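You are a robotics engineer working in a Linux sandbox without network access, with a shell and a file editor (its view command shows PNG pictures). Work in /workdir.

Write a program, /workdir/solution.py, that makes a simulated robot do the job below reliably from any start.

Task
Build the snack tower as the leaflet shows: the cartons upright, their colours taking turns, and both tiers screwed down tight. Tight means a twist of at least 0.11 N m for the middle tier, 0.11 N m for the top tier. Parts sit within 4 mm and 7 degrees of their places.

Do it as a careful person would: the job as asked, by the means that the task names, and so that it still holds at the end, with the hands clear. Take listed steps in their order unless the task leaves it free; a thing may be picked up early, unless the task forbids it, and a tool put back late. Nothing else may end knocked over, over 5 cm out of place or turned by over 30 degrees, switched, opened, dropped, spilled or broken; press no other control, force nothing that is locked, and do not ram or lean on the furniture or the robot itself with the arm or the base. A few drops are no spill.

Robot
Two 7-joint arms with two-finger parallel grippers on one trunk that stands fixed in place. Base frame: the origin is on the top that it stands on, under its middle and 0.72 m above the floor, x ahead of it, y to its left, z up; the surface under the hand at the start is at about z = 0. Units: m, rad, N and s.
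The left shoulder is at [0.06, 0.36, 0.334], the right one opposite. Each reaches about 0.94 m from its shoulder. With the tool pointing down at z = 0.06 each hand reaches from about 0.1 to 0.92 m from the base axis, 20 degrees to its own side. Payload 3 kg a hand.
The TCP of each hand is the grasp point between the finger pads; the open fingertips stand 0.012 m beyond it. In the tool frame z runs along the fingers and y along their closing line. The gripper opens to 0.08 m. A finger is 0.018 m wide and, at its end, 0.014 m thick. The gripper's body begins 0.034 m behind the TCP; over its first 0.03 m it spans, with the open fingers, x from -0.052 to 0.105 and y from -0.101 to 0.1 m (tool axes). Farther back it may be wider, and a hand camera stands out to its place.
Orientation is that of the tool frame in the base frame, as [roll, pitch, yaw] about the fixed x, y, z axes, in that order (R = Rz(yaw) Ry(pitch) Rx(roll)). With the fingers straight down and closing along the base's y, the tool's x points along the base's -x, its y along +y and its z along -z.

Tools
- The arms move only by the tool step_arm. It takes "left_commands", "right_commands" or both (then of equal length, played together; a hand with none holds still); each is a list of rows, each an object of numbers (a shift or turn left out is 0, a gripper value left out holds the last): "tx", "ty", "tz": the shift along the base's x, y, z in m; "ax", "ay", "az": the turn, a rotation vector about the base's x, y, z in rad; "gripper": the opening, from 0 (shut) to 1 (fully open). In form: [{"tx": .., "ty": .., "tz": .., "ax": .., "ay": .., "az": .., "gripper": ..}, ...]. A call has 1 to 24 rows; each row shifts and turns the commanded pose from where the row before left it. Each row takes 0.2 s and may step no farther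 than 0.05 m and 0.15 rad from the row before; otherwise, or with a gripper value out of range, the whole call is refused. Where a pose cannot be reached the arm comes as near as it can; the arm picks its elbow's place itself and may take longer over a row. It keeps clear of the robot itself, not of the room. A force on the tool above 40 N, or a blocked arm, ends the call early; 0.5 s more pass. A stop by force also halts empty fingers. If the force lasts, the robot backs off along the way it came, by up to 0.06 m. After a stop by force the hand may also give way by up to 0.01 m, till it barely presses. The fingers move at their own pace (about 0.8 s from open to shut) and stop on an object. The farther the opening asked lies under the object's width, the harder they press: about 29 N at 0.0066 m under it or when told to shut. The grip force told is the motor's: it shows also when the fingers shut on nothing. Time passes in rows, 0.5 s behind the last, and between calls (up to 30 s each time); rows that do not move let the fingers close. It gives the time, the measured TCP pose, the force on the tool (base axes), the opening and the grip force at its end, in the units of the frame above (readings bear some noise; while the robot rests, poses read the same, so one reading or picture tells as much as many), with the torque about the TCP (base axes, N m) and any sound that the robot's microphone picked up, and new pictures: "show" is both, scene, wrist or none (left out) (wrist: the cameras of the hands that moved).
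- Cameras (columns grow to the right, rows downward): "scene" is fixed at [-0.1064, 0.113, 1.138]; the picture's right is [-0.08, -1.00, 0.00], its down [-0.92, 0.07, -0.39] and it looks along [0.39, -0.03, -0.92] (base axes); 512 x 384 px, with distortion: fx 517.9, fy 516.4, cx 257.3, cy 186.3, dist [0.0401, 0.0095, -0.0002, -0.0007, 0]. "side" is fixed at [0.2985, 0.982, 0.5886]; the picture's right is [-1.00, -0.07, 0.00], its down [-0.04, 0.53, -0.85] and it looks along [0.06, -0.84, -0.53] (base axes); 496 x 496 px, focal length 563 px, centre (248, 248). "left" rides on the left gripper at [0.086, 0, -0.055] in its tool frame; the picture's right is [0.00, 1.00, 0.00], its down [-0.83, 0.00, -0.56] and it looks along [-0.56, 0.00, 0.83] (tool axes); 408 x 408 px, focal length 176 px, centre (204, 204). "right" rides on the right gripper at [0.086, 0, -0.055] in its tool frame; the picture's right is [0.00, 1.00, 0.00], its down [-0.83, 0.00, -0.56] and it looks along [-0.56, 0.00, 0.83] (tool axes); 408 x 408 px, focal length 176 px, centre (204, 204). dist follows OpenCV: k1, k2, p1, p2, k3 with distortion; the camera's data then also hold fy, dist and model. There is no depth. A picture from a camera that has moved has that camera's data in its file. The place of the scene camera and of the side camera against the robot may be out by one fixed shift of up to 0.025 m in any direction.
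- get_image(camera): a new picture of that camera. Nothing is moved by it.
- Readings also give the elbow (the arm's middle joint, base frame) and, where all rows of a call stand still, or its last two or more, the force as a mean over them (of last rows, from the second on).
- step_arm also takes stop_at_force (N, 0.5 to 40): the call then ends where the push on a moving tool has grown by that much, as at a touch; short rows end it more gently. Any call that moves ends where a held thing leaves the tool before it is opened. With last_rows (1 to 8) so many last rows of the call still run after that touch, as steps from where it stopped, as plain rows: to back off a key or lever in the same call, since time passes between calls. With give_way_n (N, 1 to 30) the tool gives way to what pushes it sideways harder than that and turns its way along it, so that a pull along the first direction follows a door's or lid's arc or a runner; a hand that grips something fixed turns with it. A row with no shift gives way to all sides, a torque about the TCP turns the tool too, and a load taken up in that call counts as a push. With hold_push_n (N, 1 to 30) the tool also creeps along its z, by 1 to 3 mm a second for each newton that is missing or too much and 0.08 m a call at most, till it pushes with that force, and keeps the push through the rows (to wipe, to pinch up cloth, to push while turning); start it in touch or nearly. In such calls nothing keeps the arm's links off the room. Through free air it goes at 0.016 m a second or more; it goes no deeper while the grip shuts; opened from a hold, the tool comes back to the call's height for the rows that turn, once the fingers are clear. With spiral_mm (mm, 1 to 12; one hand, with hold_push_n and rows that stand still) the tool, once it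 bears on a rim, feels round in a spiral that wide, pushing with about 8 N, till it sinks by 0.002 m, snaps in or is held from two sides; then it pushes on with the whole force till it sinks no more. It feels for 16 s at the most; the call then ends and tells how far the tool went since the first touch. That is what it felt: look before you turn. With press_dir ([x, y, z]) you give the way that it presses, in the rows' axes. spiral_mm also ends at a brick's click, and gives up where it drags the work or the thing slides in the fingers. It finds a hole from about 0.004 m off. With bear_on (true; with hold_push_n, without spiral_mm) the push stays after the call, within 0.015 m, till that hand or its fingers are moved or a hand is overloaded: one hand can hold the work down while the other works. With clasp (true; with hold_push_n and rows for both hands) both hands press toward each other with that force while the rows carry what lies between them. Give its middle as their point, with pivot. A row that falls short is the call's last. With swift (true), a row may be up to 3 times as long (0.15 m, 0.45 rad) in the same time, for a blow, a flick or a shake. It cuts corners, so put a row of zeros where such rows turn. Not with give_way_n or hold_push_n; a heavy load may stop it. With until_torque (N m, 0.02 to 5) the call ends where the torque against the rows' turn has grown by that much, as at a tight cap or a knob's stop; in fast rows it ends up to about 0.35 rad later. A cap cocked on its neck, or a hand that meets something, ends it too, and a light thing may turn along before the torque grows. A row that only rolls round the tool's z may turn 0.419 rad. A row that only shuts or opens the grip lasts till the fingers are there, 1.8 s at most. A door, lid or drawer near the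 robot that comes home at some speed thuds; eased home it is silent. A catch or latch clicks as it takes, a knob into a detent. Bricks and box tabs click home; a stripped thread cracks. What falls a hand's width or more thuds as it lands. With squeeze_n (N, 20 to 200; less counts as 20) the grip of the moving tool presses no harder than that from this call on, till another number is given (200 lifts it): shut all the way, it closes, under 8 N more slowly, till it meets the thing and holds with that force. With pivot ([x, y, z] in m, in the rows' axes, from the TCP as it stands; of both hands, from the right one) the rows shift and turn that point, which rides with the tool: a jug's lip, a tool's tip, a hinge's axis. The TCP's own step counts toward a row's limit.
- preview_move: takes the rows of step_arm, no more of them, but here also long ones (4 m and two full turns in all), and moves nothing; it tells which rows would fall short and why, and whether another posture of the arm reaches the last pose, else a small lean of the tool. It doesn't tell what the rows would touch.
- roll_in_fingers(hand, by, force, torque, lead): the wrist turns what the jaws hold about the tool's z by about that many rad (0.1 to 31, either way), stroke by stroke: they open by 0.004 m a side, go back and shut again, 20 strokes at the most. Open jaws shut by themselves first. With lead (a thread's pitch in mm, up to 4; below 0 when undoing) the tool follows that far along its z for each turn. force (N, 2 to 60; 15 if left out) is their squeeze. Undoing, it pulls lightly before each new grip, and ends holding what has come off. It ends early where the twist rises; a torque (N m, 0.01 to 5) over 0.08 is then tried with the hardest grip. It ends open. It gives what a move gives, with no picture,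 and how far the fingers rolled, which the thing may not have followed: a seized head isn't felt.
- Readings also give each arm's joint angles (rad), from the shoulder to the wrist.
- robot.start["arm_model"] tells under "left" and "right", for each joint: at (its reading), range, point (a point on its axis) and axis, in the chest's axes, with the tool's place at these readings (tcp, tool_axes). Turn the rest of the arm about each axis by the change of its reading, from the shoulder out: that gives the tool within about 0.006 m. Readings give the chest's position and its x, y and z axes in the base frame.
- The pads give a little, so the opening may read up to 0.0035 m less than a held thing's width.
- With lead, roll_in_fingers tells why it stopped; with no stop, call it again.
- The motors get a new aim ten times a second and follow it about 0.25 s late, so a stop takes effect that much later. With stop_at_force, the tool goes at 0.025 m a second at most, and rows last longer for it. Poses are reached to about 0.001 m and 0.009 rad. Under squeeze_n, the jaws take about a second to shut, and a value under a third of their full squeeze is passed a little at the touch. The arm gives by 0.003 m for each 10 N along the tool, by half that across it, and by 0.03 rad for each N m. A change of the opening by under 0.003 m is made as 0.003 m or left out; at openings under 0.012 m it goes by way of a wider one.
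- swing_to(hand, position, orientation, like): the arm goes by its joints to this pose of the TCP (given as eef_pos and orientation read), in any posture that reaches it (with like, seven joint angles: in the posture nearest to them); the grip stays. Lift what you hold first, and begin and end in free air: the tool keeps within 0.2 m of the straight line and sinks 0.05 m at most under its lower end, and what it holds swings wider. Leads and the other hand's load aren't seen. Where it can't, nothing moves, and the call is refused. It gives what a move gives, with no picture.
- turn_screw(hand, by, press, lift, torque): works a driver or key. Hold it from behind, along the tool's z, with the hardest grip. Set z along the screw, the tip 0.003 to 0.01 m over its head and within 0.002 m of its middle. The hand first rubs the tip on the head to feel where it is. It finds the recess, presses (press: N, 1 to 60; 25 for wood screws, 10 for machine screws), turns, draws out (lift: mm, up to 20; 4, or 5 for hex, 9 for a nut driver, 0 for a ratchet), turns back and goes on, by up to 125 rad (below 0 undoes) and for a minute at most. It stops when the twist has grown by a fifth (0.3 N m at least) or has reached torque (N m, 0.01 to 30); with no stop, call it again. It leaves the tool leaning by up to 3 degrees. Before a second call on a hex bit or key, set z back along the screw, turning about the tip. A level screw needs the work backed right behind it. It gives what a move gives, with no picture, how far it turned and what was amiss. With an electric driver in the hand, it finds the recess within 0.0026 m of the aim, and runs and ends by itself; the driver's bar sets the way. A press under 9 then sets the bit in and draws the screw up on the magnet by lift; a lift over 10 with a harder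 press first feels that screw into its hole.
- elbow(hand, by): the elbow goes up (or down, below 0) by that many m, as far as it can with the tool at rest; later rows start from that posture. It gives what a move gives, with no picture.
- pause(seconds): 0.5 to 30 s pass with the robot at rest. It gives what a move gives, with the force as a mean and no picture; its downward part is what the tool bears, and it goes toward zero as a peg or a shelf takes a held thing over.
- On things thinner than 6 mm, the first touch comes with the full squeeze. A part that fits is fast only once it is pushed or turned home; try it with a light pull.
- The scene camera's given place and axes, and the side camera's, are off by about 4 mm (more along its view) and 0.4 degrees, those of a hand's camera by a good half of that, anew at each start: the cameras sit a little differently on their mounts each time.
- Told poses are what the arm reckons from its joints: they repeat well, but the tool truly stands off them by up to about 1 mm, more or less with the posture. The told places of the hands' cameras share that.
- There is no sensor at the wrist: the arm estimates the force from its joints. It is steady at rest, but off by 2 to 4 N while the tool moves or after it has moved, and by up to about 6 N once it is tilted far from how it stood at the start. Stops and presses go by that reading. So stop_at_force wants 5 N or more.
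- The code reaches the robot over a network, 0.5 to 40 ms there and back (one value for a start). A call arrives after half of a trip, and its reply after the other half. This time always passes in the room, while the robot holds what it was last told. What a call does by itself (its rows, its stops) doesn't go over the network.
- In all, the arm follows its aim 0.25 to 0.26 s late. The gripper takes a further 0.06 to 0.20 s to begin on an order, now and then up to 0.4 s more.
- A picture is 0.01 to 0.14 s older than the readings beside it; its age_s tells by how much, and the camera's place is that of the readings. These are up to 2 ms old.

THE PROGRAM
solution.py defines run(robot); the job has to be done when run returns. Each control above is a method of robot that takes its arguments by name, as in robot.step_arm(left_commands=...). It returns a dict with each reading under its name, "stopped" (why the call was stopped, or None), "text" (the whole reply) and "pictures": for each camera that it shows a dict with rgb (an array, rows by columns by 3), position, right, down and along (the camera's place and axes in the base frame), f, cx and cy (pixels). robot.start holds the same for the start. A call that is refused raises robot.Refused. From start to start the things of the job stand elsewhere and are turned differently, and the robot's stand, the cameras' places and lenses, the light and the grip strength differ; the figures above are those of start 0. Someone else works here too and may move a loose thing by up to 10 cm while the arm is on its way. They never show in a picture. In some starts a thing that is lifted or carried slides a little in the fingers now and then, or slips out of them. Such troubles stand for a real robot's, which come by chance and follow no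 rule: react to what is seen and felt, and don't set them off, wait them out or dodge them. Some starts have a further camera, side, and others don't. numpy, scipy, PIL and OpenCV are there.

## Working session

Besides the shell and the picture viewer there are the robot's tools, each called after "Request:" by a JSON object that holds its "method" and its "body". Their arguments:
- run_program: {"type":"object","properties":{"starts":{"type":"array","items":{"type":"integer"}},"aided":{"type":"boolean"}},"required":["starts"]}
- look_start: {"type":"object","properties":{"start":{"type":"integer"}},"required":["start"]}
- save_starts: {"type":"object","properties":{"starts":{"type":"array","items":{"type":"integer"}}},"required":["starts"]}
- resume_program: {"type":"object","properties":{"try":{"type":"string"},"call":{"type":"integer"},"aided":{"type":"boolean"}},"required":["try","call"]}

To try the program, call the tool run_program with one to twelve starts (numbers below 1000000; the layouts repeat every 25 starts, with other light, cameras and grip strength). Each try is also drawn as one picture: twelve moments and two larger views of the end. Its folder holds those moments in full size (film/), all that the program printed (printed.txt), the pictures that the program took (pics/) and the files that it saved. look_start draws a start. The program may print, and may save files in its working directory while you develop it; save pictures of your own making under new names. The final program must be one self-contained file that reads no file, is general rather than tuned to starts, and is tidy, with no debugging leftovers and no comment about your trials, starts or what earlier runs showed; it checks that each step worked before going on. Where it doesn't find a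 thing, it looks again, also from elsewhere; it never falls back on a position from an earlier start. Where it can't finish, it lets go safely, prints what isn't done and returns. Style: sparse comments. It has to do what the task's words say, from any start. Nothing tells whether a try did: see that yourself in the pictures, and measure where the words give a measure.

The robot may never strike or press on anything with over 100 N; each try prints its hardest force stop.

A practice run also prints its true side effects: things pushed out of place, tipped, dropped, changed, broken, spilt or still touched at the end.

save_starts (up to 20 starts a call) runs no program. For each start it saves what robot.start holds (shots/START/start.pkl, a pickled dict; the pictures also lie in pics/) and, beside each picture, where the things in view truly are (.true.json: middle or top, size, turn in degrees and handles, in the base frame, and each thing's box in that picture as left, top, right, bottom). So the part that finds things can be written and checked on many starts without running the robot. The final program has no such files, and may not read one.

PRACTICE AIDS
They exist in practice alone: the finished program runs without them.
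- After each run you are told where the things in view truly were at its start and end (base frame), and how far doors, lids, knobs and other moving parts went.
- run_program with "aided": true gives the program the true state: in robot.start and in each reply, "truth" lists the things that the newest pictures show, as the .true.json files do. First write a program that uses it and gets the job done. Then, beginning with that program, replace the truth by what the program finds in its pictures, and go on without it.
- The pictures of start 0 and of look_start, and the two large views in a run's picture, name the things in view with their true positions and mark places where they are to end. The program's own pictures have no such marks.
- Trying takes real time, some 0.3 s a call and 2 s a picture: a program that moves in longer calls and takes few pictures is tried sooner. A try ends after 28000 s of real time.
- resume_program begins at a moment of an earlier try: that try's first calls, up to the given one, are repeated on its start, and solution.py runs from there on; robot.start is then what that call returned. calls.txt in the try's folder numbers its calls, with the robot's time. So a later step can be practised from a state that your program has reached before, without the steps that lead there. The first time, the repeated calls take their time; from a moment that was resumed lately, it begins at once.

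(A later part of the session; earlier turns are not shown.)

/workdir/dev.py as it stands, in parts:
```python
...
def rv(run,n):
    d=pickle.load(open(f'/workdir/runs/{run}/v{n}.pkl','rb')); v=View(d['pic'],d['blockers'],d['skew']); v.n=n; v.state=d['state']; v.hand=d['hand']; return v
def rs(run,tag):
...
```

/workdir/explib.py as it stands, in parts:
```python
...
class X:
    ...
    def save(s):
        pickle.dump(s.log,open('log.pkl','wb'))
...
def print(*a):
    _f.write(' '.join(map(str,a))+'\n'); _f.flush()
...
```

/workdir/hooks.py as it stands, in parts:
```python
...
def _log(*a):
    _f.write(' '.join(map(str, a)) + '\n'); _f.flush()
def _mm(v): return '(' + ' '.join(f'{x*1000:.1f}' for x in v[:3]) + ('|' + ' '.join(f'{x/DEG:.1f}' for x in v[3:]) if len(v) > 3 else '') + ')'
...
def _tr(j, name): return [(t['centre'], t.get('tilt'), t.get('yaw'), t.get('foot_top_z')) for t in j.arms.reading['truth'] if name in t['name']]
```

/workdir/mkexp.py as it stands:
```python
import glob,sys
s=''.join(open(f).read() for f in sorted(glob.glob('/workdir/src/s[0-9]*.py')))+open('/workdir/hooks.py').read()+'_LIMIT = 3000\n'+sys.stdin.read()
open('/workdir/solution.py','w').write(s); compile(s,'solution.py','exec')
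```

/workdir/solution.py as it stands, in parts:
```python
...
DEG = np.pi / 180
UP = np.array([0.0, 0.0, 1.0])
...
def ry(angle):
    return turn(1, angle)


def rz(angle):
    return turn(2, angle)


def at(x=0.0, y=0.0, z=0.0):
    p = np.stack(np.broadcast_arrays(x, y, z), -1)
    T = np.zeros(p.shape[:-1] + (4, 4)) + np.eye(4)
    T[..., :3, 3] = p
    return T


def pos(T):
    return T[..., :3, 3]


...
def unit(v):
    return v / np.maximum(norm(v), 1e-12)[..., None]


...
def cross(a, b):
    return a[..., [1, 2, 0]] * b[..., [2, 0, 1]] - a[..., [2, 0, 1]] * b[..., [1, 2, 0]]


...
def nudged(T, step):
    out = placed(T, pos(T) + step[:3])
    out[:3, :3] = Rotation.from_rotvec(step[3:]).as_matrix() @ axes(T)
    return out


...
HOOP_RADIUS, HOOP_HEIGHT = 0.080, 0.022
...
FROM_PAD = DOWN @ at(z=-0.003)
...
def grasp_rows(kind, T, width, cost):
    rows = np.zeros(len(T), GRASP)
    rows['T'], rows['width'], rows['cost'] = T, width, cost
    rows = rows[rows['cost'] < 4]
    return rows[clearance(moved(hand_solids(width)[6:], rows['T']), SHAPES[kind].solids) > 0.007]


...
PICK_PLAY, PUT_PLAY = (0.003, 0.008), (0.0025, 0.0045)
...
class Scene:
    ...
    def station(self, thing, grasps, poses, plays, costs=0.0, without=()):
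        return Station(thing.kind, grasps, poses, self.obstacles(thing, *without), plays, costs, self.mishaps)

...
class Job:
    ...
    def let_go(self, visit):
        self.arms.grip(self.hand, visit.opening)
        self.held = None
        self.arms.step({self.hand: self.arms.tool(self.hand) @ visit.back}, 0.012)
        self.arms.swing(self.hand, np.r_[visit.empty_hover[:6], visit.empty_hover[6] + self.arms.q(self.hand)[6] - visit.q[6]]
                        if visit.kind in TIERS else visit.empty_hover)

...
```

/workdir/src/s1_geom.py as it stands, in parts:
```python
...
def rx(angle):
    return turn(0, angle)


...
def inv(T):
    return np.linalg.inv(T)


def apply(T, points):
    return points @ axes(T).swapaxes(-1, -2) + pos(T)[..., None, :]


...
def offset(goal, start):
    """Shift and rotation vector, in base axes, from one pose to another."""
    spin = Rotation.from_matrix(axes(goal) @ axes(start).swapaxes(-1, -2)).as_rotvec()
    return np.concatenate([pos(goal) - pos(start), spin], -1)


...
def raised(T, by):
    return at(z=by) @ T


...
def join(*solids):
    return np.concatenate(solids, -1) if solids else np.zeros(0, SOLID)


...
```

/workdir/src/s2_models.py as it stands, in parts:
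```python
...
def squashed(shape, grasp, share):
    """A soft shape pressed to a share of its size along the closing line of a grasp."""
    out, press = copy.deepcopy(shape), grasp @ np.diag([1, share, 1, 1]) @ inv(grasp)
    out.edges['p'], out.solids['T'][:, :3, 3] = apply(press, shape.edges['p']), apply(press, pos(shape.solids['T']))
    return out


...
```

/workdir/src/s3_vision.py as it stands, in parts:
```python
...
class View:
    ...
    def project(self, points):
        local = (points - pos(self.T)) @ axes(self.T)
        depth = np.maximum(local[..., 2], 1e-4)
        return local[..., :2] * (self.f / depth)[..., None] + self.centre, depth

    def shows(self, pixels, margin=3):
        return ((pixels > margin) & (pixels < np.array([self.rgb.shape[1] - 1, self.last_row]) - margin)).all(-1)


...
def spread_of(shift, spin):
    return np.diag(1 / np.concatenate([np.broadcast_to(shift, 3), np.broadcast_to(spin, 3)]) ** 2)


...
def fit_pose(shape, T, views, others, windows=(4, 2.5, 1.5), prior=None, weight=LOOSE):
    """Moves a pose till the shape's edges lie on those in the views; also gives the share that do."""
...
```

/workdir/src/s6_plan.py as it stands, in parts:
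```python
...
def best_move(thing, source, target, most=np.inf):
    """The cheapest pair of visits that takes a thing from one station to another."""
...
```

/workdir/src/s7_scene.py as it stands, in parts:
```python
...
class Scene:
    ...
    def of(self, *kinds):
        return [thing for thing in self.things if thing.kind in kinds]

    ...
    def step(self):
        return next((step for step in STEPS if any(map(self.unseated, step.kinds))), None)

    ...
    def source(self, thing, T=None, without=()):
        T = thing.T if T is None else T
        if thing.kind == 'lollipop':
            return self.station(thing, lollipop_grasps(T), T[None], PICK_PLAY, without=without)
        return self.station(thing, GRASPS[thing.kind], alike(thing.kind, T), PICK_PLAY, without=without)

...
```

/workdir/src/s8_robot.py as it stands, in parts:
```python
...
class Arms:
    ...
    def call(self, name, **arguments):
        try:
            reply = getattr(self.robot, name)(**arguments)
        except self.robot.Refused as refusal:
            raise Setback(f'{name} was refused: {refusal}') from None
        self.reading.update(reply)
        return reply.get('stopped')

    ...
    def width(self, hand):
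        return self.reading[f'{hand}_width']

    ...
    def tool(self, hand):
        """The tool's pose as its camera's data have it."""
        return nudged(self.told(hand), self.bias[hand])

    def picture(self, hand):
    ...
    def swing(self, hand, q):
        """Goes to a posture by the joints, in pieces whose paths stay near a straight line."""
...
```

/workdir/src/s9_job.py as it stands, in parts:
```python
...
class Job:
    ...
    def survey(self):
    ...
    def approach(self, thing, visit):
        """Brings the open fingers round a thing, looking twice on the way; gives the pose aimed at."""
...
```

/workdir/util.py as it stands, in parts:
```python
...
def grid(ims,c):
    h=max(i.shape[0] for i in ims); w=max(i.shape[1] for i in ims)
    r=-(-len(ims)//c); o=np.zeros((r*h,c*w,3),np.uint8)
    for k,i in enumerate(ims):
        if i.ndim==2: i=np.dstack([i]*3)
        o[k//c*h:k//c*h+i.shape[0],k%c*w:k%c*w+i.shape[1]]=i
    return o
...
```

```bash
cd /workdir && export OMP_NUM_THREADS=1 && python mkexp.py <<'E'
def _run(robot):
    j=Job(robot); j.survey(); a=j.arms; t=j.scene.of('hoop')[0]; src=j.scene.source(t); m=best_move(t,src,src)
    T=j.approach(t,m.start); h=j.hand; G=m.start.grasp['T']
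    def g(w,n=0,sq=200): a.call('step_arm',**{h+'_commands':[{'gripper':w/80}]+[{}]*n},squeeze_n=sq)
    def meas(tag):
        v=a.picture(h)[1]
        r=max([fit_pose(squashed(t.shape,G,k),v.tool@rx(d)@inv(G),[v],join(),(4,2.5,1.5),None,spread_of(.002,.04))[::-1]+(k,) for k in np.linspace(.7,1,11) for d in (-.08,0,.08)],key=lambda r:r[0])
        _log(tag,'v%d'%v.n,'w %.1f'%(a.width(h)*1000),a.reading[h+'_gripper_force'],'q %.2f k %.2f'%(r[0],r[2]),_mm(offset(r[1],v.tool@inv(G))),_tr(j,'hoop'))
    for w in (3.2,3.6,4.0,4.6,3.2,(0,4.0),(0,4.6)):
        for k,x in enumerate(np.atleast_1d(w)):
            g(float(x)); _log('GRIP',x,'%.1f'%(a.width(h)*1000),a.reading[h+'_gripper_force'])
            if k==0: _log(a.step({h:raised(T,.026)},.01))
            meas(' up')
        q=a.q(h); a.swing(h,m.start.laden_hover); a.swing(h,m.start.laden_hover+np.r_[.25*(1 if h=='right' else -1),0,0,0,0,0,0]);a.swing(h,m.start.laden_hover); a.swing(h,q); meas(' swung')
        a.step({h:raised(T,.001)},.01); g(18); meas(' down')
E
```

```text
(no output)
```

Request:
{"method": "run_program", "body": {"starts": [14,8], "aided": true}}

```text
start 14: the program ran to its end; ended at 124 s after 108 calls; force stops 0; side effects: none; picture: runs/016_start14/film.png
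truly, at the start (base frame, m): gold tower base middle [0.341, 0.005, 0.062], turned -87.0 degrees; red biscuit carton middle [0.45, 0.439, 0.052], turned 102.0 degrees; teal biscuit carton middle [0.261, 0.371, 0.052], turned 87.0 degrees; red biscuit carton middle [0.505, 0.147, 0.047], turned 164.0 degrees; teal biscuit carton middle [0.248, 0.237, 0.052], turned -174.0 degrees; red biscuit carton middle [0.445, 0.371, 0.052], turned -120.0 degrees; teal biscuit carton middle [0.367, 0.406, 0.052], turned -5.0 degrees; pink sweet carton middle [0.402, 0.284, 0.036], turned 65.0 degrees; yellow sweet carton middle [0.264, 0.313, 0.036], turned 133.0 degrees; pink sweet carton middle [0.268, 0.44, 0.036], turned 99.0 degrees; yellow sweet carton middle [0.317, 0.181, 0.036], turned 46.0 degrees; purple ribbon hoop middle [0.467, -0.425, 0.019], turned -155.0 degrees; orange lollipop middle [0.237, -0.414, 0.007], turned -62.0 degrees; orange lollipop middle [0.431, -0.293, 0.015], turned 175.0 degrees; orange lollipop middle [0.354, -0.429, 0.015], turned -37.0 degrees; middle tier middle [0.296, -0.23, 0.047], turned 30.0 degrees
truly, at the end (base frame, m): gold tower base middle [0.341, 0.005, 0.062], turned -87.0 degrees; red biscuit carton middle [0.45, 0.439, 0.052], turned 102.0 degrees; teal biscuit carton middle [0.261, 0.371, 0.052], turned 87.0 degrees; red biscuit carton middle [0.505, 0.147, 0.047], turned 164.0 degrees; teal biscuit carton middle [0.248, 0.237, 0.052], turned -174.0 degrees; red biscuit carton middle [0.445, 0.371, 0.052], turned -120.0 degrees; teal biscuit carton middle [0.367, 0.406, 0.052], turned -5.0 degrees; pink sweet carton middle [0.402, 0.284, 0.036], turned 65.0 degrees; yellow sweet carton middle [0.264, 0.313, 0.036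], turned 133.0 degrees; pink sweet carton middle [0.268, 0.44, 0.036], turned 99.0 degrees; yellow sweet carton middle [0.317, 0.181, 0.036], turned 46.0 degrees; purple ribbon hoop middle [0.467, -0.425, 0.019], turned -154.0 degrees; orange lollipop middle [0.237, -0.414, 0.007], turned -62.0 degrees; orange lollipop middle [0.431, -0.293, 0.015], turned 175.0 degrees; orange lollipop middle [0.354, -0.429, 0.015], turned -37.0 degrees; middle tier middle [0.296, -0.23, 0.047], turned 30.0 degrees

start 8: the program ran to its end; ended at 74 s after 42 calls; force stops 0; side effects: none; picture: runs/016_start8/film.png
truly, at the start (base frame, m): gold tower base middle [0.353, -0.004, 0.062], turned 4.0 degrees; red biscuit carton middle [0.448, 0.304, 0.052], turned 22.0 degrees; teal biscuit carton middle [0.241, 0.323, 0.052], turned 75.0 degrees; red biscuit carton middle [0.417, 0.226, 0.052], turned 2.0 degrees; teal biscuit carton middle [0.334, 0.289, 0.052], turned 151.0 degrees; red biscuit carton middle [0.284, 0.235, 0.052], turned 64.0 degrees; teal biscuit carton middle [0.357, 0.333, 0.052], turned -2.0 degrees; pink sweet carton middle [0.458, 0.353, 0.036], turned 17.0 degrees; yellow sweet carton middle [0.422, 0.474, 0.009], turned 169.0 degrees; pink sweet carton middle [0.251, 0.411, 0.036], turned 85.0 degrees; yellow sweet carton middle [0.363, 0.393, 0.036], turned 149.0 degrees; purple ribbon hoop middle [0.479, -0.399, 0.019], turned 176.0 degrees; orange lollipop middle [0.276, -0.327, 0.015], turned -6.0 degrees; orange lollipop middle [0.359, -0.432, 0.015], turned 83.0 degrees; orange lollipop middle [0.327, -0.479, 0.01], turned -62.0 degrees; middle tier middle [0.34, -0.223, 0.047], turned -88.0 degrees
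truly, at the end (base frame, m): gold tower base middle [0.353, -0.004, 0.062], turned 4.0 degrees; red biscuit carton middle [0.448, 0.304, 0.052], turned 22.0 degrees; teal biscuit carton middle [0.241, 0.323, 0.052], turned 75.0 degrees; red biscuit carton middle [0.417, 0.226, 0.052], turned 2.0 degrees; teal biscuit carton middle [0.334, 0.289, 0.052], turned 151.0 degrees; red biscuit carton middle [0.284, 0.235, 0.052], turned 64.0 degrees; teal biscuit carton middle [0.357, 0.333, 0.052], turned -2.0 degrees; pink sweet carton middle [0.458, 0.353, 0.036], turned 17.0 degrees; yellow sweet carton middle [0.422, 0.474, 0.009], turned 169.0 degrees; pink sweet carton middle [0.251, 0.411, 0.036], turned 85.0 degrees; yellow sweet carton middle [0.363, 0.393, 0.036], turned 149.0 degrees; purple ribbon hoop middle [0.479, -0.399, 0.019], turned 176.0 degrees; orange lollipop middle [0.276, -0.327, 0.015], turned -6.0 degrees; orange lollipop middle [0.359, -0.432, 0.015], turned 83.0 degrees; orange lollipop middle [0.327, -0.479, 0.01], turned -62.0 degrees; middle tier middle [0.34, -0.223, 0.047], turned -88.0 degrees
CRASH  h=j.hand; G=m.start.grasp['T']
  File "solution.py", line 1784, in approach
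    self.swing_near(visit, aim() @ visit.back)
                           ~~~^^
  File "solution.py", line 1775, in aim
    raise Setback('things are not where they were')
<run_path>.Setback: things are not where they were
```

```bash
cd /workdir && grep -v '^   ' runs/016_start14/out.txt | cut -c1-200 | tail -48; grep -v '^   ' runs/016_start8/out.txt | cut -c1-200 | tail -22 | head -6
```

```text
 FOUND [8.5s] base[0.34 0.   0.  ] q0.80 hoop[ 0.47 -0.43  0.01] q0.83 middle[ 0.3  -0.23  0.01] q0.78 top[ 0.48 -0.2   0.01] q0.84 holder[ 0.31 -0.42  0.01] q0.80 parts board[ 0.41 -0.31 -0.  ] q0.90
 FOUND [0.0s] missing {}
  look v13 0.1s hoop q0.82 d(0.2 -0.2 -0.3|0.0 0.0 0.0) err(1.0 0.3 -0.2) tilt 0.0/0;
  look v14 0.1s hoop q0.81 d(0.1 -0.0 0.0|0.0 0.0 0.0) err(1.1 0.3 -0.2) tilt 0.0/0;
GRIP 3.2 4.0 0.2
None
 up v15 w 4.0 0.0 q 0.17 k 0.85 (1.8 2.7 -6.6|2.7 -4.1 0.3) [([0.467, -0.425, 0.019], 0, -155.0, [0.008, 0.03])]
 swung v16 w 4.0 0.1 q 0.16 k 0.73 (1.3 1.2 -6.9|1.1 -4.0 0.0) [([0.467, -0.425, 0.019], 0, -155.0, [0.008, 0.03])]
 down v17 w 18.1 0.1 q 0.68 k 1.00 (-0.3 -1.2 -6.8|-0.0 -0.9 -0.0) [([0.467, -0.425, 0.019], 0, -155.0, [0.008, 0.03])]
GRIP 3.6 4.2 0.1
None
 up v18 w 4.2 0.1 q 0.24 k 0.79 (1.0 1.0 -8.0|1.4 -0.9 -0.4) [([0.467, -0.425, 0.019], 0, -155.0, [0.008, 0.03])]
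 swung v19 w 4.2 0.0 q 0.22 k 0.79 (1.6 1.3 -7.9|1.9 -1.3 -0.3) [([0.467, -0.425, 0.019], 0, -155.0, [0.008, 0.03])]
 down v20 w 18.2 0.0 q 0.76 k 1.00 (0.3 0.3 -0.4|0.4 0.4 -0.0) [([0.467, -0.425, 0.019], 0, -154.0, [0.008, 0.03])]
GRIP 4.0 4.4 0.1
None
 up v21 w 4.4 0.2 q 0.17 k 0.85 (0.8 2.3 -7.5|1.9 -3.3 0.4) [([0.466, -0.425, 0.019], 0, -154.0, [0.008, 0.03])]
 swung v22 w 4.4 0.1 q 0.17 k 0.82 (0.5 2.6 -5.7|3.0 -3.1 1.4) [([0.466, -0.425, 0.019], 0, -154.0, [0.008, 0.03])]
 down v23 w 18.2 0.0 q 0.69 k 1.00 (-1.2 -1.4 -7.4|0.2 -0.9 -0.0) [([0.466, -0.425, 0.019], 0, -154.0, [0.008, 0.03])]
GRIP 4.6 4.7 0.0
None
 up v24 w 4.6 0.1 q 0.19 k 0.70 (1.7 0.7 -7.6|1.7 -1.1 -0.6) [([0.467, -0.425, 0.019], 0, -154.0, [0.008, 0.03])]
 swung v25 w 4.6 0.1 q 0.19 k 0.70 (2.4 0.8 -6.9|2.3 -0.5 0.3) [([0.467, -0.425, 0.019], 0, -154.0, [0.008, 0.03])]
 down v26 w 17.7 0.0 q 0.76 k 1.00 (-0.6 -0.1 -0.3|-0.0 0.5 0.0) [([0.467, -0.426, 0.019], 0, -154.0, [0.008, 0.03])]
GRIP 3.2 3.4 0.7
None
 up v27 w 3.6 1.1 q 0.78 k 1.00 (0.3 0.2 -2.3|0.1 -1.2 0.0) [([0.467, -0.425, 0.043], 1, -154.0, [0.029, 0.056])]
 swung v28 w 3.6 1.6 q 0.77 k 0.94 (1.0 0.1 -4.0|0.4 -2.6 -0.6) [([0.466, -0.425, 0.042], 2, -154.0, [0.027, 0.057])]
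 down v29 w 18.4 0.1 q 0.76 k 1.00 (-0.0 0.1 0.1|0.3 0.3 0.0) [([0.467, -0.425, 0.019], 0, -154.0, [0.008, 0.03])]
GRIP 0.0 1.9 41.6
None
 up v30 w 1.5 42.1 q 0.74 k 0.70 (0.1 -0.1 -0.7|0.5 -0.5 -0.8) [([0.467, -0.425, 0.045], 1, -154.0, [0.033, 0.057])]
GRIP 4.0 3.0 0.1
 up v31 w 3.0 0.1 q 0.16 k 0.76 (1.7 1.3 -7.9|1.3 -4.2 0.3) [([0.467, -0.425, 0.019], 0, -154.0, [0.008, 0.03])]
 swung v32 w 3.0 0.1 q 0.16 k 0.73 (1.8 0.9 -6.8|1.6 -3.1 0.4) [([0.467, -0.425, 0.019], 0, -154.0, [0.008, 0.03])]
 down v33 w 18.1 0.1 q 0.68 k 1.00 (-0.3 -0.8 -7.1|0.3 -0.4 -0.0) [([0.467, -0.425, 0.019], 0, -154.0, [0.008, 0.03])]
GRIP 0.0 1.3 42.0
None
 up v34 w 1.3 42.2 q 0.77 k 0.76 (0.6 0.1 -7.1|0.5 -1.3 -0.6) [([0.467, -0.426, 0.034], 0, -154.0, [0.023, 0.046])]
GRIP 4.6 4.7 0.1
 up v35 w 4.7 0.1 q 0.23 k 0.76 (1.0 1.1 -7.5|1.7 -0.3 0.2) [([0.467, -0.426, 0.019], 0, -154.0, [0.008, 0.03])]
 swung v36 w 4.7 0.0 q 0.21 k 0.73 (2.0 0.7 -7.4|2.1 -1.1 -0.4) [([0.467, -0.426, 0.019], 0, -154.0, [0.008, 0.03])]
 down v37 w 17.7 0.2 q 0.75 k 1.00 (-0.4 -0.3 0.1|0.3 0.7 -0.0) [([0.467, -0.425, 0.019], 0, -154.0, [0.008, 0.03])]
END ['base'] real 267 cpu 17
 FOUND [0.5s] missing {'yellow': 1}
  look v13 0.1s
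 FOUND [0.6s] missing {'yellow': 1}
  look v14 0.1s
 FOUND [0.8s] missing {'yellow': 1}
  look v15 0.1s
```

```bash
cd /workdir && export OMP_NUM_THREADS=1 && cat > t1.py <<'E'
from dev import *
ims=[]
for run,ns in (('016_start14',range(1,15)),('016_start8',range(1,20))):
    sc=rs(run,'end'); t=sc.of('hoop')[0]; c=apply(t.T,np.array([[0,-.087,.011]]))
    L=[]
    for n in ns:
        try: v=rv(run,n)
        except Exception: continue
        p,d=v.project(c)
        if v.shows(p,30)[0]: L.append((d[0],n,v,p[0]))
    for d,n,v,p in sorted(L,key=lambda x:x[0])[:3]:
        r=int(.04*v.f/d); im=cv2.getRectSubPix(v.rgb.clip(0,255).astype(np.uint8),(2*r,2*r),tuple(map(float,p))); ims.append(cv2.resize(im,(330,330),interpolation=cv2.INTER_CUBIC)); print(run,n,d)
save('a',grid(ims,3))
E
python t1.py; grep -il hoop runs/005_*/printed.txt; ls runs/005_start33
```

```text
016_start14 13 0.14291124663941346
016_start14 8 0.25975840893236285
016_start14 6 0.30307507835025466
016_start8 13 0.20753312540172278
016_start8 16 0.20858255946381923
016_start8 4 0.25817420942357006
calls.txt
film
film.png
log.pkl
out.txt
pics
printed.txt
solution.py
```

View /workdir/v/a.png

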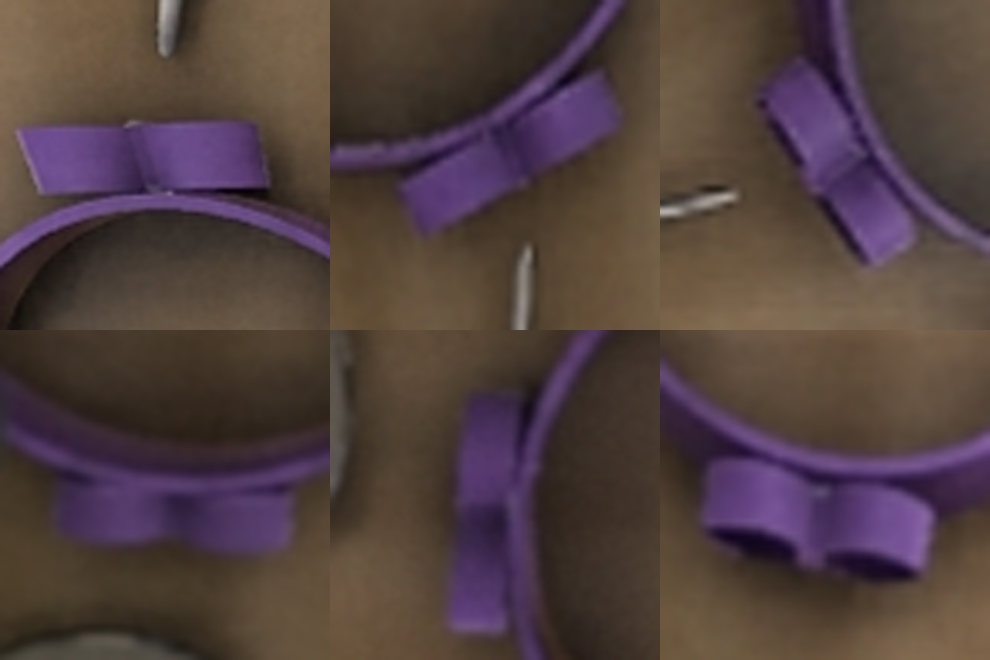

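```bash
cd /workdir && export OMP_NUM_THREADS=1 && grep -n -i -A8 'hoop' runs/005_start33/solution.py | cut -c1-220 | head -30; python mkexp.py <<'E'
def _run(robot):
    j=Job(robot); j.search=lambda *a:None; j.survey(); a=j.arms; t=j.scene.of('hoop')[0]
    mode=int(round(j.scene.of('base')[0].T[0,3]*1000))
    def go(G,width):
        src=j.scene.station(t,grasp_rows('hoop',G,width,np.zeros(len(G))),t.T[None],PICK_PLAY); m=best_move(t,src,src)
        if not m: _log('NO MOVE'); return None,None
        for _ in range(3):
            for x in j.scene.things: x.doubted=False
            try: return m.start,j.approach(t,m.start)
            except Setback as e: _log('SB',e)
        return None,None
    def g(w,n=0,sq=200):
        h=j.hand; a.call('step_arm',**{h+'_commands':[{'gripper':float(w)/80}]+[{}]*n},squeeze_n=sq); _log('GRIP %.1f -> %.1f'%(w,a.width(h)*1000),a.reading[h+'_gripper_force'])
    def meas(tag,G):
        h=j.hand; v=a.picture(h)[1]
        r=max([fit_pose(squashed(t.shape,G,k),v.tool@d@inv(G),[v],join(),(4,2.5,1.5),None,spread_of(.002,.04))[::-1]+(k,) for k in np.linspace(.7,1,16) for d in [*rx(np.array([-.08,0,.08])),*ry(np.array([-.1,.1]))]],key=lambda r:r[0])
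        _log(tag,'v%d'%v.n,'w %.1f'%(a.width(h)*1000),a.reading[h+'_gripper_force'],'q %.2f k %.2f'%(r[0],r[2]),_mm(offset(r[1],v.tool@inv(G))),_tr(j,'hoop'))
    def wave(vi):
        h=j.hand; q=a.q(h); a.swing(h,vi.laden_hover); a.swing(h,vi.laden_hover+np.r_[.25*(1 if h=='right' else -1),0,0,0,0,0,0]);a.swing(h,vi.laden_hover); a.swing(h,q)
    def wall(yaw,z=.013): return rz(yaw*DEG)@at(0,HOOP_RADIUS,z)@rz(np.array([0,np.pi]))@FROM_PAD
    if mode<347:
        for yaw in (90,86,82,78,74):
            vi,T=go(wall(yaw),.002)
            if not vi: continue
            _log('YAW',yaw); g(0,sq=20); meas(' shut',vi.grasp['T']); j.let_go(vi)
        vi,T=go(np.concatenate([wall(y) for y in (30,90,150,-30,-90,-150)]),.002); G=vi.grasp['T']; h=j.hand
        far=unit(pos(t.T-T)*(1,1,0))
        for w,roll in ((4,6),(4.6,9),(3.6,6),(6,16)):
            _log('JAM',w,roll); g(w); T2=nudged(T,np.r_[0,0,0,-roll*DEG*cross(UP,far)]); a.step({h:T2},.01,.03); meas(' rolled',G)
            _log(a.step({h:raised(T2,.026)},.01)); meas(' up',G); wave(vi); meas(' swung',G); a.step({h:raised(T,.003)},.01); g(18); a.step({h:T},.01); meas(' down',G)
    else:
        for name,Gs,width,asks in (('tang',at(0,-.091,.013)@rz(np.array([.5,1.5])*np.pi)@FROM_PAD,.048,(0,47,45)),('radial',at(0,-.086,.013)@rz(np.array([0,1])*np.pi)@FROM_PAD,.016,(0,15,14,13))):
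            vi,T=go(Gs,width)
            if not vi: continue
            G=vi.grasp['T']; h=j.hand
            for w in asks:
                _log(name); g(w,sq=200 if w else 20); meas(' shut',G); _log(a.step({h:raised(T,.012)},.01)); meas(' up',G); g(vi.opening*1000); a.step({h:T},.01)
            j.let_go(vi)
E
```

```text
130:    t=thing(x,'hoop'); a=D(t['yaw']-90); c=np.array(t['centre'])+0.0825*np.array([np.cos(a),np.sin(a),0])
131-    yaw=(t['yaw']+90+180)%360-180
132-    x.both({'left':P(0.36,0.4,0.3),h:P(c[0],c[1],0.12,yaw,-30)},show='wrist')
133-    x.both({h:P(c[0],c[1],0.024,yaw,-30)},show='wrist')
134-    x.grip(h,0,squeeze_n=20); x.pic(h)
135:    x.both({h:P(c[0],c[1],0.12,yaw,-30)},show='wrist'); print(thing(x,'hoop'))
136:    x.both({h:P(c[0]+0.05,c[1]+0.15,0.15,yaw,-30)},show='wrist'); print(thing(x,'hoop'),x.last['right_width'])
137:    x.both({h:P(c[0],c[1],0.12,yaw,-30)}); print(thing(x,'hoop'))
138-    x.both({h:P(c[0],c[1],0.025,yaw,-30)}); x.grip(h,1)
139-    x.both({h:P(c[0],c[1],0.12,yaw,-30)})
140-    t=thing(x,'lollipop',1); a=D(t['yaw']-90); c=np.array(t['centre'])+0.0275*np.array([np.cos(a),np.sin(a),0])
141-    yaw=(t['yaw']+90+180)%360-180
142-    x.both({h:P(c[0],c[1],0.08,yaw,-35)},show='wrist'); x.grip(h,0.45)
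143-    x.both({h:P(c[0],c[1]+0.002,0.0245,yaw,-35)},show='wrist')
144-    x.grip(h,0,squeeze_n=20); x.pic(h); print(thing(x,'lollipop',1))
145-    x.both({h:P(c[0],c[1],0.12,yaw,-35)},show='wrist'); print(thing(x,'lollipop',1))
```

Request:
{"method": "run_program", "body": {"starts": [14,8], "aided": true}}

```text
start 14: the program ran to its end; ended at 146 s after 133 calls; force stops 0; side effects: none; picture: runs/017_start14/film.png
truly, at the start (base frame, m): gold tower base middle [0.341, 0.005, 0.062], turned -87.0 degrees; red biscuit carton middle [0.45, 0.439, 0.052], turned 102.0 degrees; teal biscuit carton middle [0.261, 0.371, 0.052], turned 87.0 degrees; red biscuit carton middle [0.505, 0.147, 0.047], turned 164.0 degrees; teal biscuit carton middle [0.248, 0.237, 0.052], turned -174.0 degrees; red biscuit carton middle [0.445, 0.371, 0.052], turned -120.0 degrees; teal biscuit carton middle [0.367, 0.406, 0.052], turned -5.0 degrees; pink sweet carton middle [0.402, 0.284, 0.036], turned 65.0 degrees; yellow sweet carton middle [0.264, 0.313, 0.036], turned 133.0 degrees; pink sweet carton middle [0.268, 0.44, 0.036], turned 99.0 degrees; yellow sweet carton middle [0.317, 0.181, 0.036], turned 46.0 degrees; purple ribbon hoop middle [0.467, -0.425, 0.019], turned -155.0 degrees; orange lollipop middle [0.237, -0.414, 0.007], turned -62.0 degrees; orange lollipop middle [0.431, -0.293, 0.015], turned 175.0 degrees; orange lollipop middle [0.354, -0.429, 0.015], turned -37.0 degrees; middle tier middle [0.296, -0.23, 0.047], turned 30.0 degrees
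truly, at the end (base frame, m): gold tower base middle [0.341, 0.005, 0.062], turned -87.0 degrees; red biscuit carton middle [0.45, 0.439, 0.052], turned 102.0 degrees; teal biscuit carton middle [0.261, 0.371, 0.052], turned 87.0 degrees; red biscuit carton middle [0.505, 0.147, 0.047], turned 164.0 degrees; teal biscuit carton middle [0.248, 0.237, 0.052], turned -174.0 degrees; red biscuit carton middle [0.445, 0.371, 0.052], turned -120.0 degrees; teal biscuit carton middle [0.367, 0.406, 0.052], turned -5.0 degrees; pink sweet carton middle [0.402, 0.284, 0.036], turned 65.0 degrees; yellow sweet carton middle [0.264, 0.313, 0.036], turned 133.0 degrees; pink sweet carton middle [0.268, 0.44, 0.036], turned 99.0 degrees; yellow sweet carton middle [0.317, 0.181, 0.036], turned 46.0 degrees; purple ribbon hoop middle [0.468, -0.426, 0.019], turned -155.0 degrees; orange lollipop middle [0.237, -0.414, 0.007], turned -62.0 degrees; orange lollipop middle [0.431, -0.293, 0.015], turned 175.0 degrees; orange lollipop middle [0.354, -0.429, 0.015], turned -37.0 degrees; middle tier middle [0.296, -0.23, 0.047], turned 30.0 degrees

start 8: the program ran to its end; ended at 88 s after 79 calls; force stops 0; side effects: none; picture: runs/017_start8/film.png
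truly, at the start (base frame, m): gold tower base middle [0.353, -0.004, 0.062], turned 4.0 degrees; red biscuit carton middle [0.448, 0.304, 0.052], turned 22.0 degrees; teal biscuit carton middle [0.241, 0.323, 0.052], turned 75.0 degrees; red biscuit carton middle [0.417, 0.226, 0.052], turned 2.0 degrees; teal biscuit carton middle [0.334, 0.289, 0.052], turned 151.0 degrees; red biscuit carton middle [0.284, 0.235, 0.052], turned 64.0 degrees; teal biscuit carton middle [0.357, 0.333, 0.052], turned -2.0 degrees; pink sweet carton middle [0.458, 0.353, 0.036], turned 17.0 degrees; yellow sweet carton middle [0.422, 0.474, 0.009], turned 169.0 degrees; pink sweet carton middle [0.251, 0.411, 0.036], turned 85.0 degrees; yellow sweet carton middle [0.363, 0.393, 0.036], turned 149.0 degrees; purple ribbon hoop middle [0.479, -0.399, 0.019], turned 176.0 degrees; orange lollipop middle [0.276, -0.327, 0.015], turned -6.0 degrees; orange lollipop middle [0.359, -0.432, 0.015], turned 83.0 degrees; orange lollipop middle [0.327, -0.479, 0.01], turned -62.0 degrees; middle tier middle [0.34, -0.223, 0.047], turned -88.0 degrees
truly, at the end (base frame, m): gold tower base middle [0.353, -0.004, 0.062], turned 4.0 degrees; red biscuit carton middle [0.448, 0.304, 0.052], turned 22.0 degrees; teal biscuit carton middle [0.241, 0.323, 0.052], turned 75.0 degrees; red biscuit carton middle [0.417, 0.226, 0.052], turned 2.0 degrees; teal biscuit carton middle [0.334, 0.289, 0.052], turned 151.0 degrees; red biscuit carton middle [0.284, 0.235, 0.052], turned 64.0 degrees; teal biscuit carton middle [0.357, 0.333, 0.052], turned -2.0 degrees; pink sweet carton middle [0.458, 0.353, 0.036], turned 17.0 degrees; yellow sweet carton middle [0.422, 0.474, 0.009], turned 169.0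 degrees; pink sweet carton middle [0.251, 0.411, 0.036], turned 85.0 degrees; yellow sweet carton middle [0.363, 0.393, 0.036], turned 149.0 degrees; purple ribbon hoop middle [0.479, -0.397, 0.019], turned 175.0 degrees; orange lollipop middle [0.276, -0.327, 0.015], turned -6.0 degrees; orange lollipop middle [0.359, -0.432, 0.015], turned 83.0 degrees; orange lollipop middle [0.326, -0.478, 0.01], turned -62.0 degrees; middle tier middle [0.34, -0.223, 0.047], turned -88.0 degrees
```

```bash
cd /workdir && for s in 14 8; do grep -v '^   \|FOUND\|^None' runs/017_start$s/out.txt | cut -c1-170 | tail -70; done
```

```text
  look v13 0.1s hoop q0.82 d(0.1 0.0 -0.1|0.0 0.0 0.0) err(1.0 0.4 0.1) tilt 0.0/0;
  look v14 0.1s hoop q0.83 d(-0.0 -0.0 0.0|0.0 0.0 -0.0) err(1.0 0.4 0.1) tilt 0.0/0;
YAW 90
GRIP 0.0 -> 2.1 18.0
 shut v15 w 2.1 18.0 q 0.73 k 0.70 (0.7 -0.2 -0.9|0.5 -1.6 0.4) [([0.466, -0.425, 0.019], 0, -155.0, [0.008, 0.03])]
  look v16 0.1s hoop q0.80 d(-0.2 0.1 0.2|0.0 0.0 0.0) err(1.8 0.5 0.3) tilt 0.0/0;
  look v17 0.1s hoop q0.80 d(-0.2 -0.0 -0.0|0.0 0.0 2.0) err(1.4 0.4 0.3) tilt 0.0/0;
YAW 86
GRIP 0.0 -> 2.1 21.8
 shut v18 w 2.1 21.8 q 0.84 k 0.84 (0.4 -1.2 1.6|0.3 0.5 1.5) [([0.467, -0.426, 0.019], 0, -154.0, [0.008, 0.031])]
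  look v19 0.1s hoop q0.76 d(-0.0 -0.1 -0.0|0.0 0.0 -2.0) err(0.6 1.4 0.2) tilt 0.0/0;
  look v20 0.1s hoop q0.72 d(0.1 -0.5 -0.3|0.0 0.0 -0.0) err(0.7 0.9 -0.0) tilt 0.0/0;
YAW 82
GRIP 0.0 -> 1.9 22.1
 shut v21 w 1.9 22.1 q 0.83 k 0.88 (0.1 -0.1 0.3|0.3 0.2 -0.6) [([0.467, -0.425, 0.019], 0, -154.0, [0.008, 0.03])]
  look v22 0.1s hoop q0.75 d(0.1 0.3 0.2|0.0 0.0 -0.0) err(0.8 0.3 0.2) tilt 0.0/0;
  look v23 0.1s hoop q0.75 d(0.2 0.0 -0.0|0.0 0.0 2.0) err(0.8 0.2 0.2) tilt 0.0/0;
YAW 78
GRIP 0.0 -> 2.3 18.5
 shut v24 w 2.3 18.5 q 0.77 k 0.70 (-0.3 0.9 0.2|0.5 0.4 -1.6) [([0.467, -0.424, 0.019], 0, -155.0, [0.008, 0.03])]
  look v25 0.1s hoop q0.77 d(-0.0 0.3 0.1|0.0 0.0 0.0) err(0.8 -0.5 0.3) tilt 0.0/0;
  look v26 0.1s hoop q0.80 d(0.2 0.1 -0.3|0.0 0.0 -2.0) err(1.2 -0.3 0.1) tilt 0.0/0;
YAW 74
GRIP 0.0 -> 2.3 18.8
 shut v27 w 2.3 18.8 q 0.67 k 0.74 (1.7 -0.4 -4.4|-0.4 -3.9 -1.2) [([0.467, -0.425, 0.019], 0, -154.0, [0.008, 0.03])]
  look v28 0.1s hoop q0.79 d(0.2 -0.1 -0.1|0.0 0.0 2.0) err(1.2 0.5 -0.0) tilt 0.0/0;
  look v29 0.1s hoop q0.79 d(-0.1 -0.3 -0.2|0.0 0.0 -2.0) err(1.3 0.2 -0.2) tilt 0.0/0;
JAM 4 6
GRIP 4.0 -> 4.0 0.2
 rolled v30 w 4.0 1.2 q 0.84 k 0.98 (0.4 -0.3 -1.0|0.4 -1.3 -0.1) [([0.467, -0.425, 0.025], 4, -154.0, [0.007, 0.043])]
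 up v31 w 4.0 1.1 q 0.83 k 0.98 (0.4 -0.3 -1.7|0.3 -1.7 -0.2) [([0.467, -0.425, 0.052], 4, -154.0, [0.034, 0.069])]
 swung v32 w 4.0 0.4 q 0.84 k 0.96 (0.5 -0.2 -2.6|0.4 -2.6 -0.2) [([0.466, -0.424, 0.052], 4, -154.0, [0.034, 0.069])]
GRIP 18.0 -> 17.9 0.1
 down v33 w 17.9 0.1 q 0.86 k 1.00 (0.1 -1.6 0.3|0.1 -0.1 -0.0) [([0.468, -0.426, 0.019], 0, -154.0, [0.008, 0.03])]
JAM 4.6 9
GRIP 4.6 -> 3.8 0.2
 rolled v34 w 4.0 1.1 q 0.85 k 0.98 (0.4 -0.5 -0.4|-0.4 -1.3 -0.1) [([0.468, -0.425, 0.029], 7, -155.0, [0.006, 0.052])]
 up v35 w 4.0 0.2 q 0.85 k 0.96 (0.3 -0.5 -0.6|-0.3 -1.2 -0.3) [([0.467, -0.426, 0.057], 8, -155.0, [0.034, 0.08])]
 swung v36 w 4.0 0.5 q 0.83 k 0.94 (0.4 -0.4 -1.2|-0.3 -1.8 -0.4) [([0.466, -0.425, 0.057], 8, -155.0, [0.035, 0.08])]
GRIP 18.0 -> 17.9 0.1
 down v37 w 17.9 0.0 q 0.84 k 1.00 (0.2 -1.3 0.4|0.3 -0.1 -0.0) [([0.468, -0.426, 0.019], 0, -155.0, [0.008, 0.03])]
JAM 3.6 6
GRIP 3.6 -> 3.8 0.3
 rolled v38 w 4.0 0.9 q 0.85 k 0.98 (0.3 -0.2 0.1|0.0 -0.6 -0.2) [([0.467, -0.425, 0.026], 5, -156.0, [0.007, 0.045])]
 up v39 w 3.8 0.4 q 0.86 k 0.98 (0.3 -0.2 -0.4|-0.2 -1.1 -0.2) [([0.467, -0.426, 0.052], 5, -155.0, [0.033, 0.071])]
 swung v40 w 4.0 1.5 q 0.84 k 0.96 (0.3 -0.1 -1.0|-0.1 -1.7 -0.4) [([0.466, -0.425, 0.052], 5, -156.0, [0.034, 0.071])]
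GRIP 18.0 -> 17.9 0.2
 down v41 w 17.9 0.1 q 0.85 k 1.00 (-0.2 -1.0 0.3|-0.1 0.1 0.0) [([0.467, -0.426, 0.019], 0, -156.0, [0.008, 0.03])]
JAM 6 16
GRIP 6.0 -> 5.7 0.0
 rolled v42 w 5.7 0.1 q 0.80 k 0.98 (-0.2 -0.5 -7.3|1.5 -5.4 0.4) [([0.468, -0.425, 0.033], 10, -155.0, [0.007, 0.06])]
 up v43 w 5.9 0.7 q 0.81 k 1.00 (-0.1 -0.5 -9.7|1.6 -7.5 0.4) [([0.467, -0.425, 0.057], 9, -155.0, [0.031, 0.083])]
 swung v44 w 5.9 0.8 q 0.82 k 0.98 (0.0 -0.5 -11.0|1.6 -8.5 0.3) [([0.465, -0.425, 0.056], 9, -155.0, [0.03, 0.081])]
GRIP 18.0 -> 17.7 0.1
 down v45 w 17.7 0.2 q 0.82 k 1.00 (1.1 -1.4 -0.8|0.2 -0.3 0.0) [([0.468, -0.426, 0.019], 0, -155.0, [0.008, 0.03])]
END ['base'] real 221 cpu 23
  look v13 0.1s hoop q0.86 d(-0.1 0.1 0.0|0.0 0.0 0.0) err(1.3 -0.2 0.4) tilt 0.0/0;
  look v14 0.1s hoop q0.85 d(0.1 0.0 -0.1|0.0 0.0 0.0) err(1.4 -0.2 0.3) tilt 0.0/0;
tang
GRIP 0.0 -> 46.2 13.3
 shut v15 w 46.2 13.3 q 0.73 k 0.84 (-2.2 0.5 0.1|-0.1 1.2 0.3) [([0.479, -0.399, 0.019], 0, 176.0, [0.008, 0.03])]
 up v16 w 35.7 17.3 q 0.72 k 0.70 (2.3 -0.4 1.0|-0.8 -1.8 -0.5) [([0.479, -0.4, 0.031], 0, 176.0, [0.019, 0.042])]
GRIP 64.0 -> 63.9 0.0
tang
GRIP 47.0 -> 48.9 7.3
 shut v17 w 48.9 7.3 q 0.74 k 0.92 (0.0 -0.2 0.7|-0.6 0.0 -0.0) [([0.479, -0.4, 0.019], 0, 176.0, [0.008, 0.03])]
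 up v18 w 48.6 3.2 q 0.73 k 0.94 (-2.2 0.3 0.5|-0.4 1.0 0.1) [([0.479, -0.399, 0.027], 2, 176.0, [0.013, 0.041])]
GRIP 64.0 -> 64.5 0.0
tang
GRIP 45.0 -> 46.2 6.1
 shut v19 w 46.2 6.1 q 0.73 k 0.84 (-0.1 0.3 -0.0|-0.5 -0.2 0.0) [([0.478, -0.399, 0.019], 0, 176.0, [0.008, 0.03])]
stopped in row 2 (right hand): the held thing left the tool; the commanded pose is now the measured one
 up v20 w 45.9 3.0 q 0.54 k 0.96 (-0.0 0.4 -0.8|-2.0 0.0 0.0) [([0.479, -0.398, 0.021], 1, 176.0, [0.009, 0.034])]
GRIP 64.0 -> 63.9 0.0
  look v21 0.1s hoop q0.77 d(-0.0 0.7 0.3|0.0 0.0 -0.0) err(1.3 -1.5 0.6) tilt 0.0/0;
  look v22 0.1s hoop q0.73 d(0.3 0.6 0.2|0.0 0.0 -0.0) err(1.7 -0.9 0.8) tilt 0.0/0;
radial
GRIP 0.0 -> 14.7 15.3
 shut v23 w 14.7 15.3 q 0.73 k 0.88 (0.0 -0.6 0.5|-0.4 -0.3 0.6) [([0.479, -0.397, 0.019], 0, 176.0, [0.008, 0.03])]
 up v24 w 10.2 19.1 q 0.60 k 0.70 (-0.6 2.1 -5.2|4.8 1.4 0.7) [([0.479, -0.398, 0.032], 0, 176.0, [0.021, 0.044])]
GRIP 32.0 -> 32.1 0.1
radial
GRIP 15.0 -> 16.2 2.6
 shut v25 w 16.2 2.6 q 0.73 k 0.96 (-0.3 -0.9 0.6|-0.8 -0.1 0.5) [([0.48, -0.398, 0.019], 0, 176.0, [0.008, 0.03])]
 up v26 w 15.9 1.9 q 0.72 k 0.96 (-0.4 -0.6 -0.0|-0.4 0.0 0.6) [([0.479, -0.397, 0.032], 0, 176.0, [0.02, 0.043])]
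GRIP 32.0 -> 31.8 0.0
radial
GRIP 14.0 -> 15.9 5.0
 shut v27 w 15.9 5.0 q 0.71 k 0.98 (0.1 -0.1 -1.0|0.2 -0.2 0.2) [([0.479, -0.398, 0.019], 0, 176.0, [0.008, 0.03])]
 up v28 w 15.0 3.0 q 0.74 k 0.90 (-0.2 -0.6 -0.6|-0.4 -0.4 1.0) [([0.48, -0.397, 0.031], 1, 176.0, [0.019, 0.043])]
GRIP 32.0 -> 31.8 0.0
radial
GRIP 13.0 -> 15.6 7.3
 shut v29 w 15.6 7.3 q 0.72 k 0.96 (-0.1 -0.3 -0.2|-0.1 0.2 0.5) [([0.479, -0.398, 0.019], 0, 176.0, [0.008, 0.03])]
 up v30 w 14.4 4.5 q 0.74 k 0.88 (-0.5 -0.4 -0.2|-0.2 0.2 1.7) [([0.48, -0.397, 0.032], 0, 175.0, [0.02, 0.044])]
GRIP 32.0 -> 32.1 0.1
END ['base'] real 146 cpu 19
```

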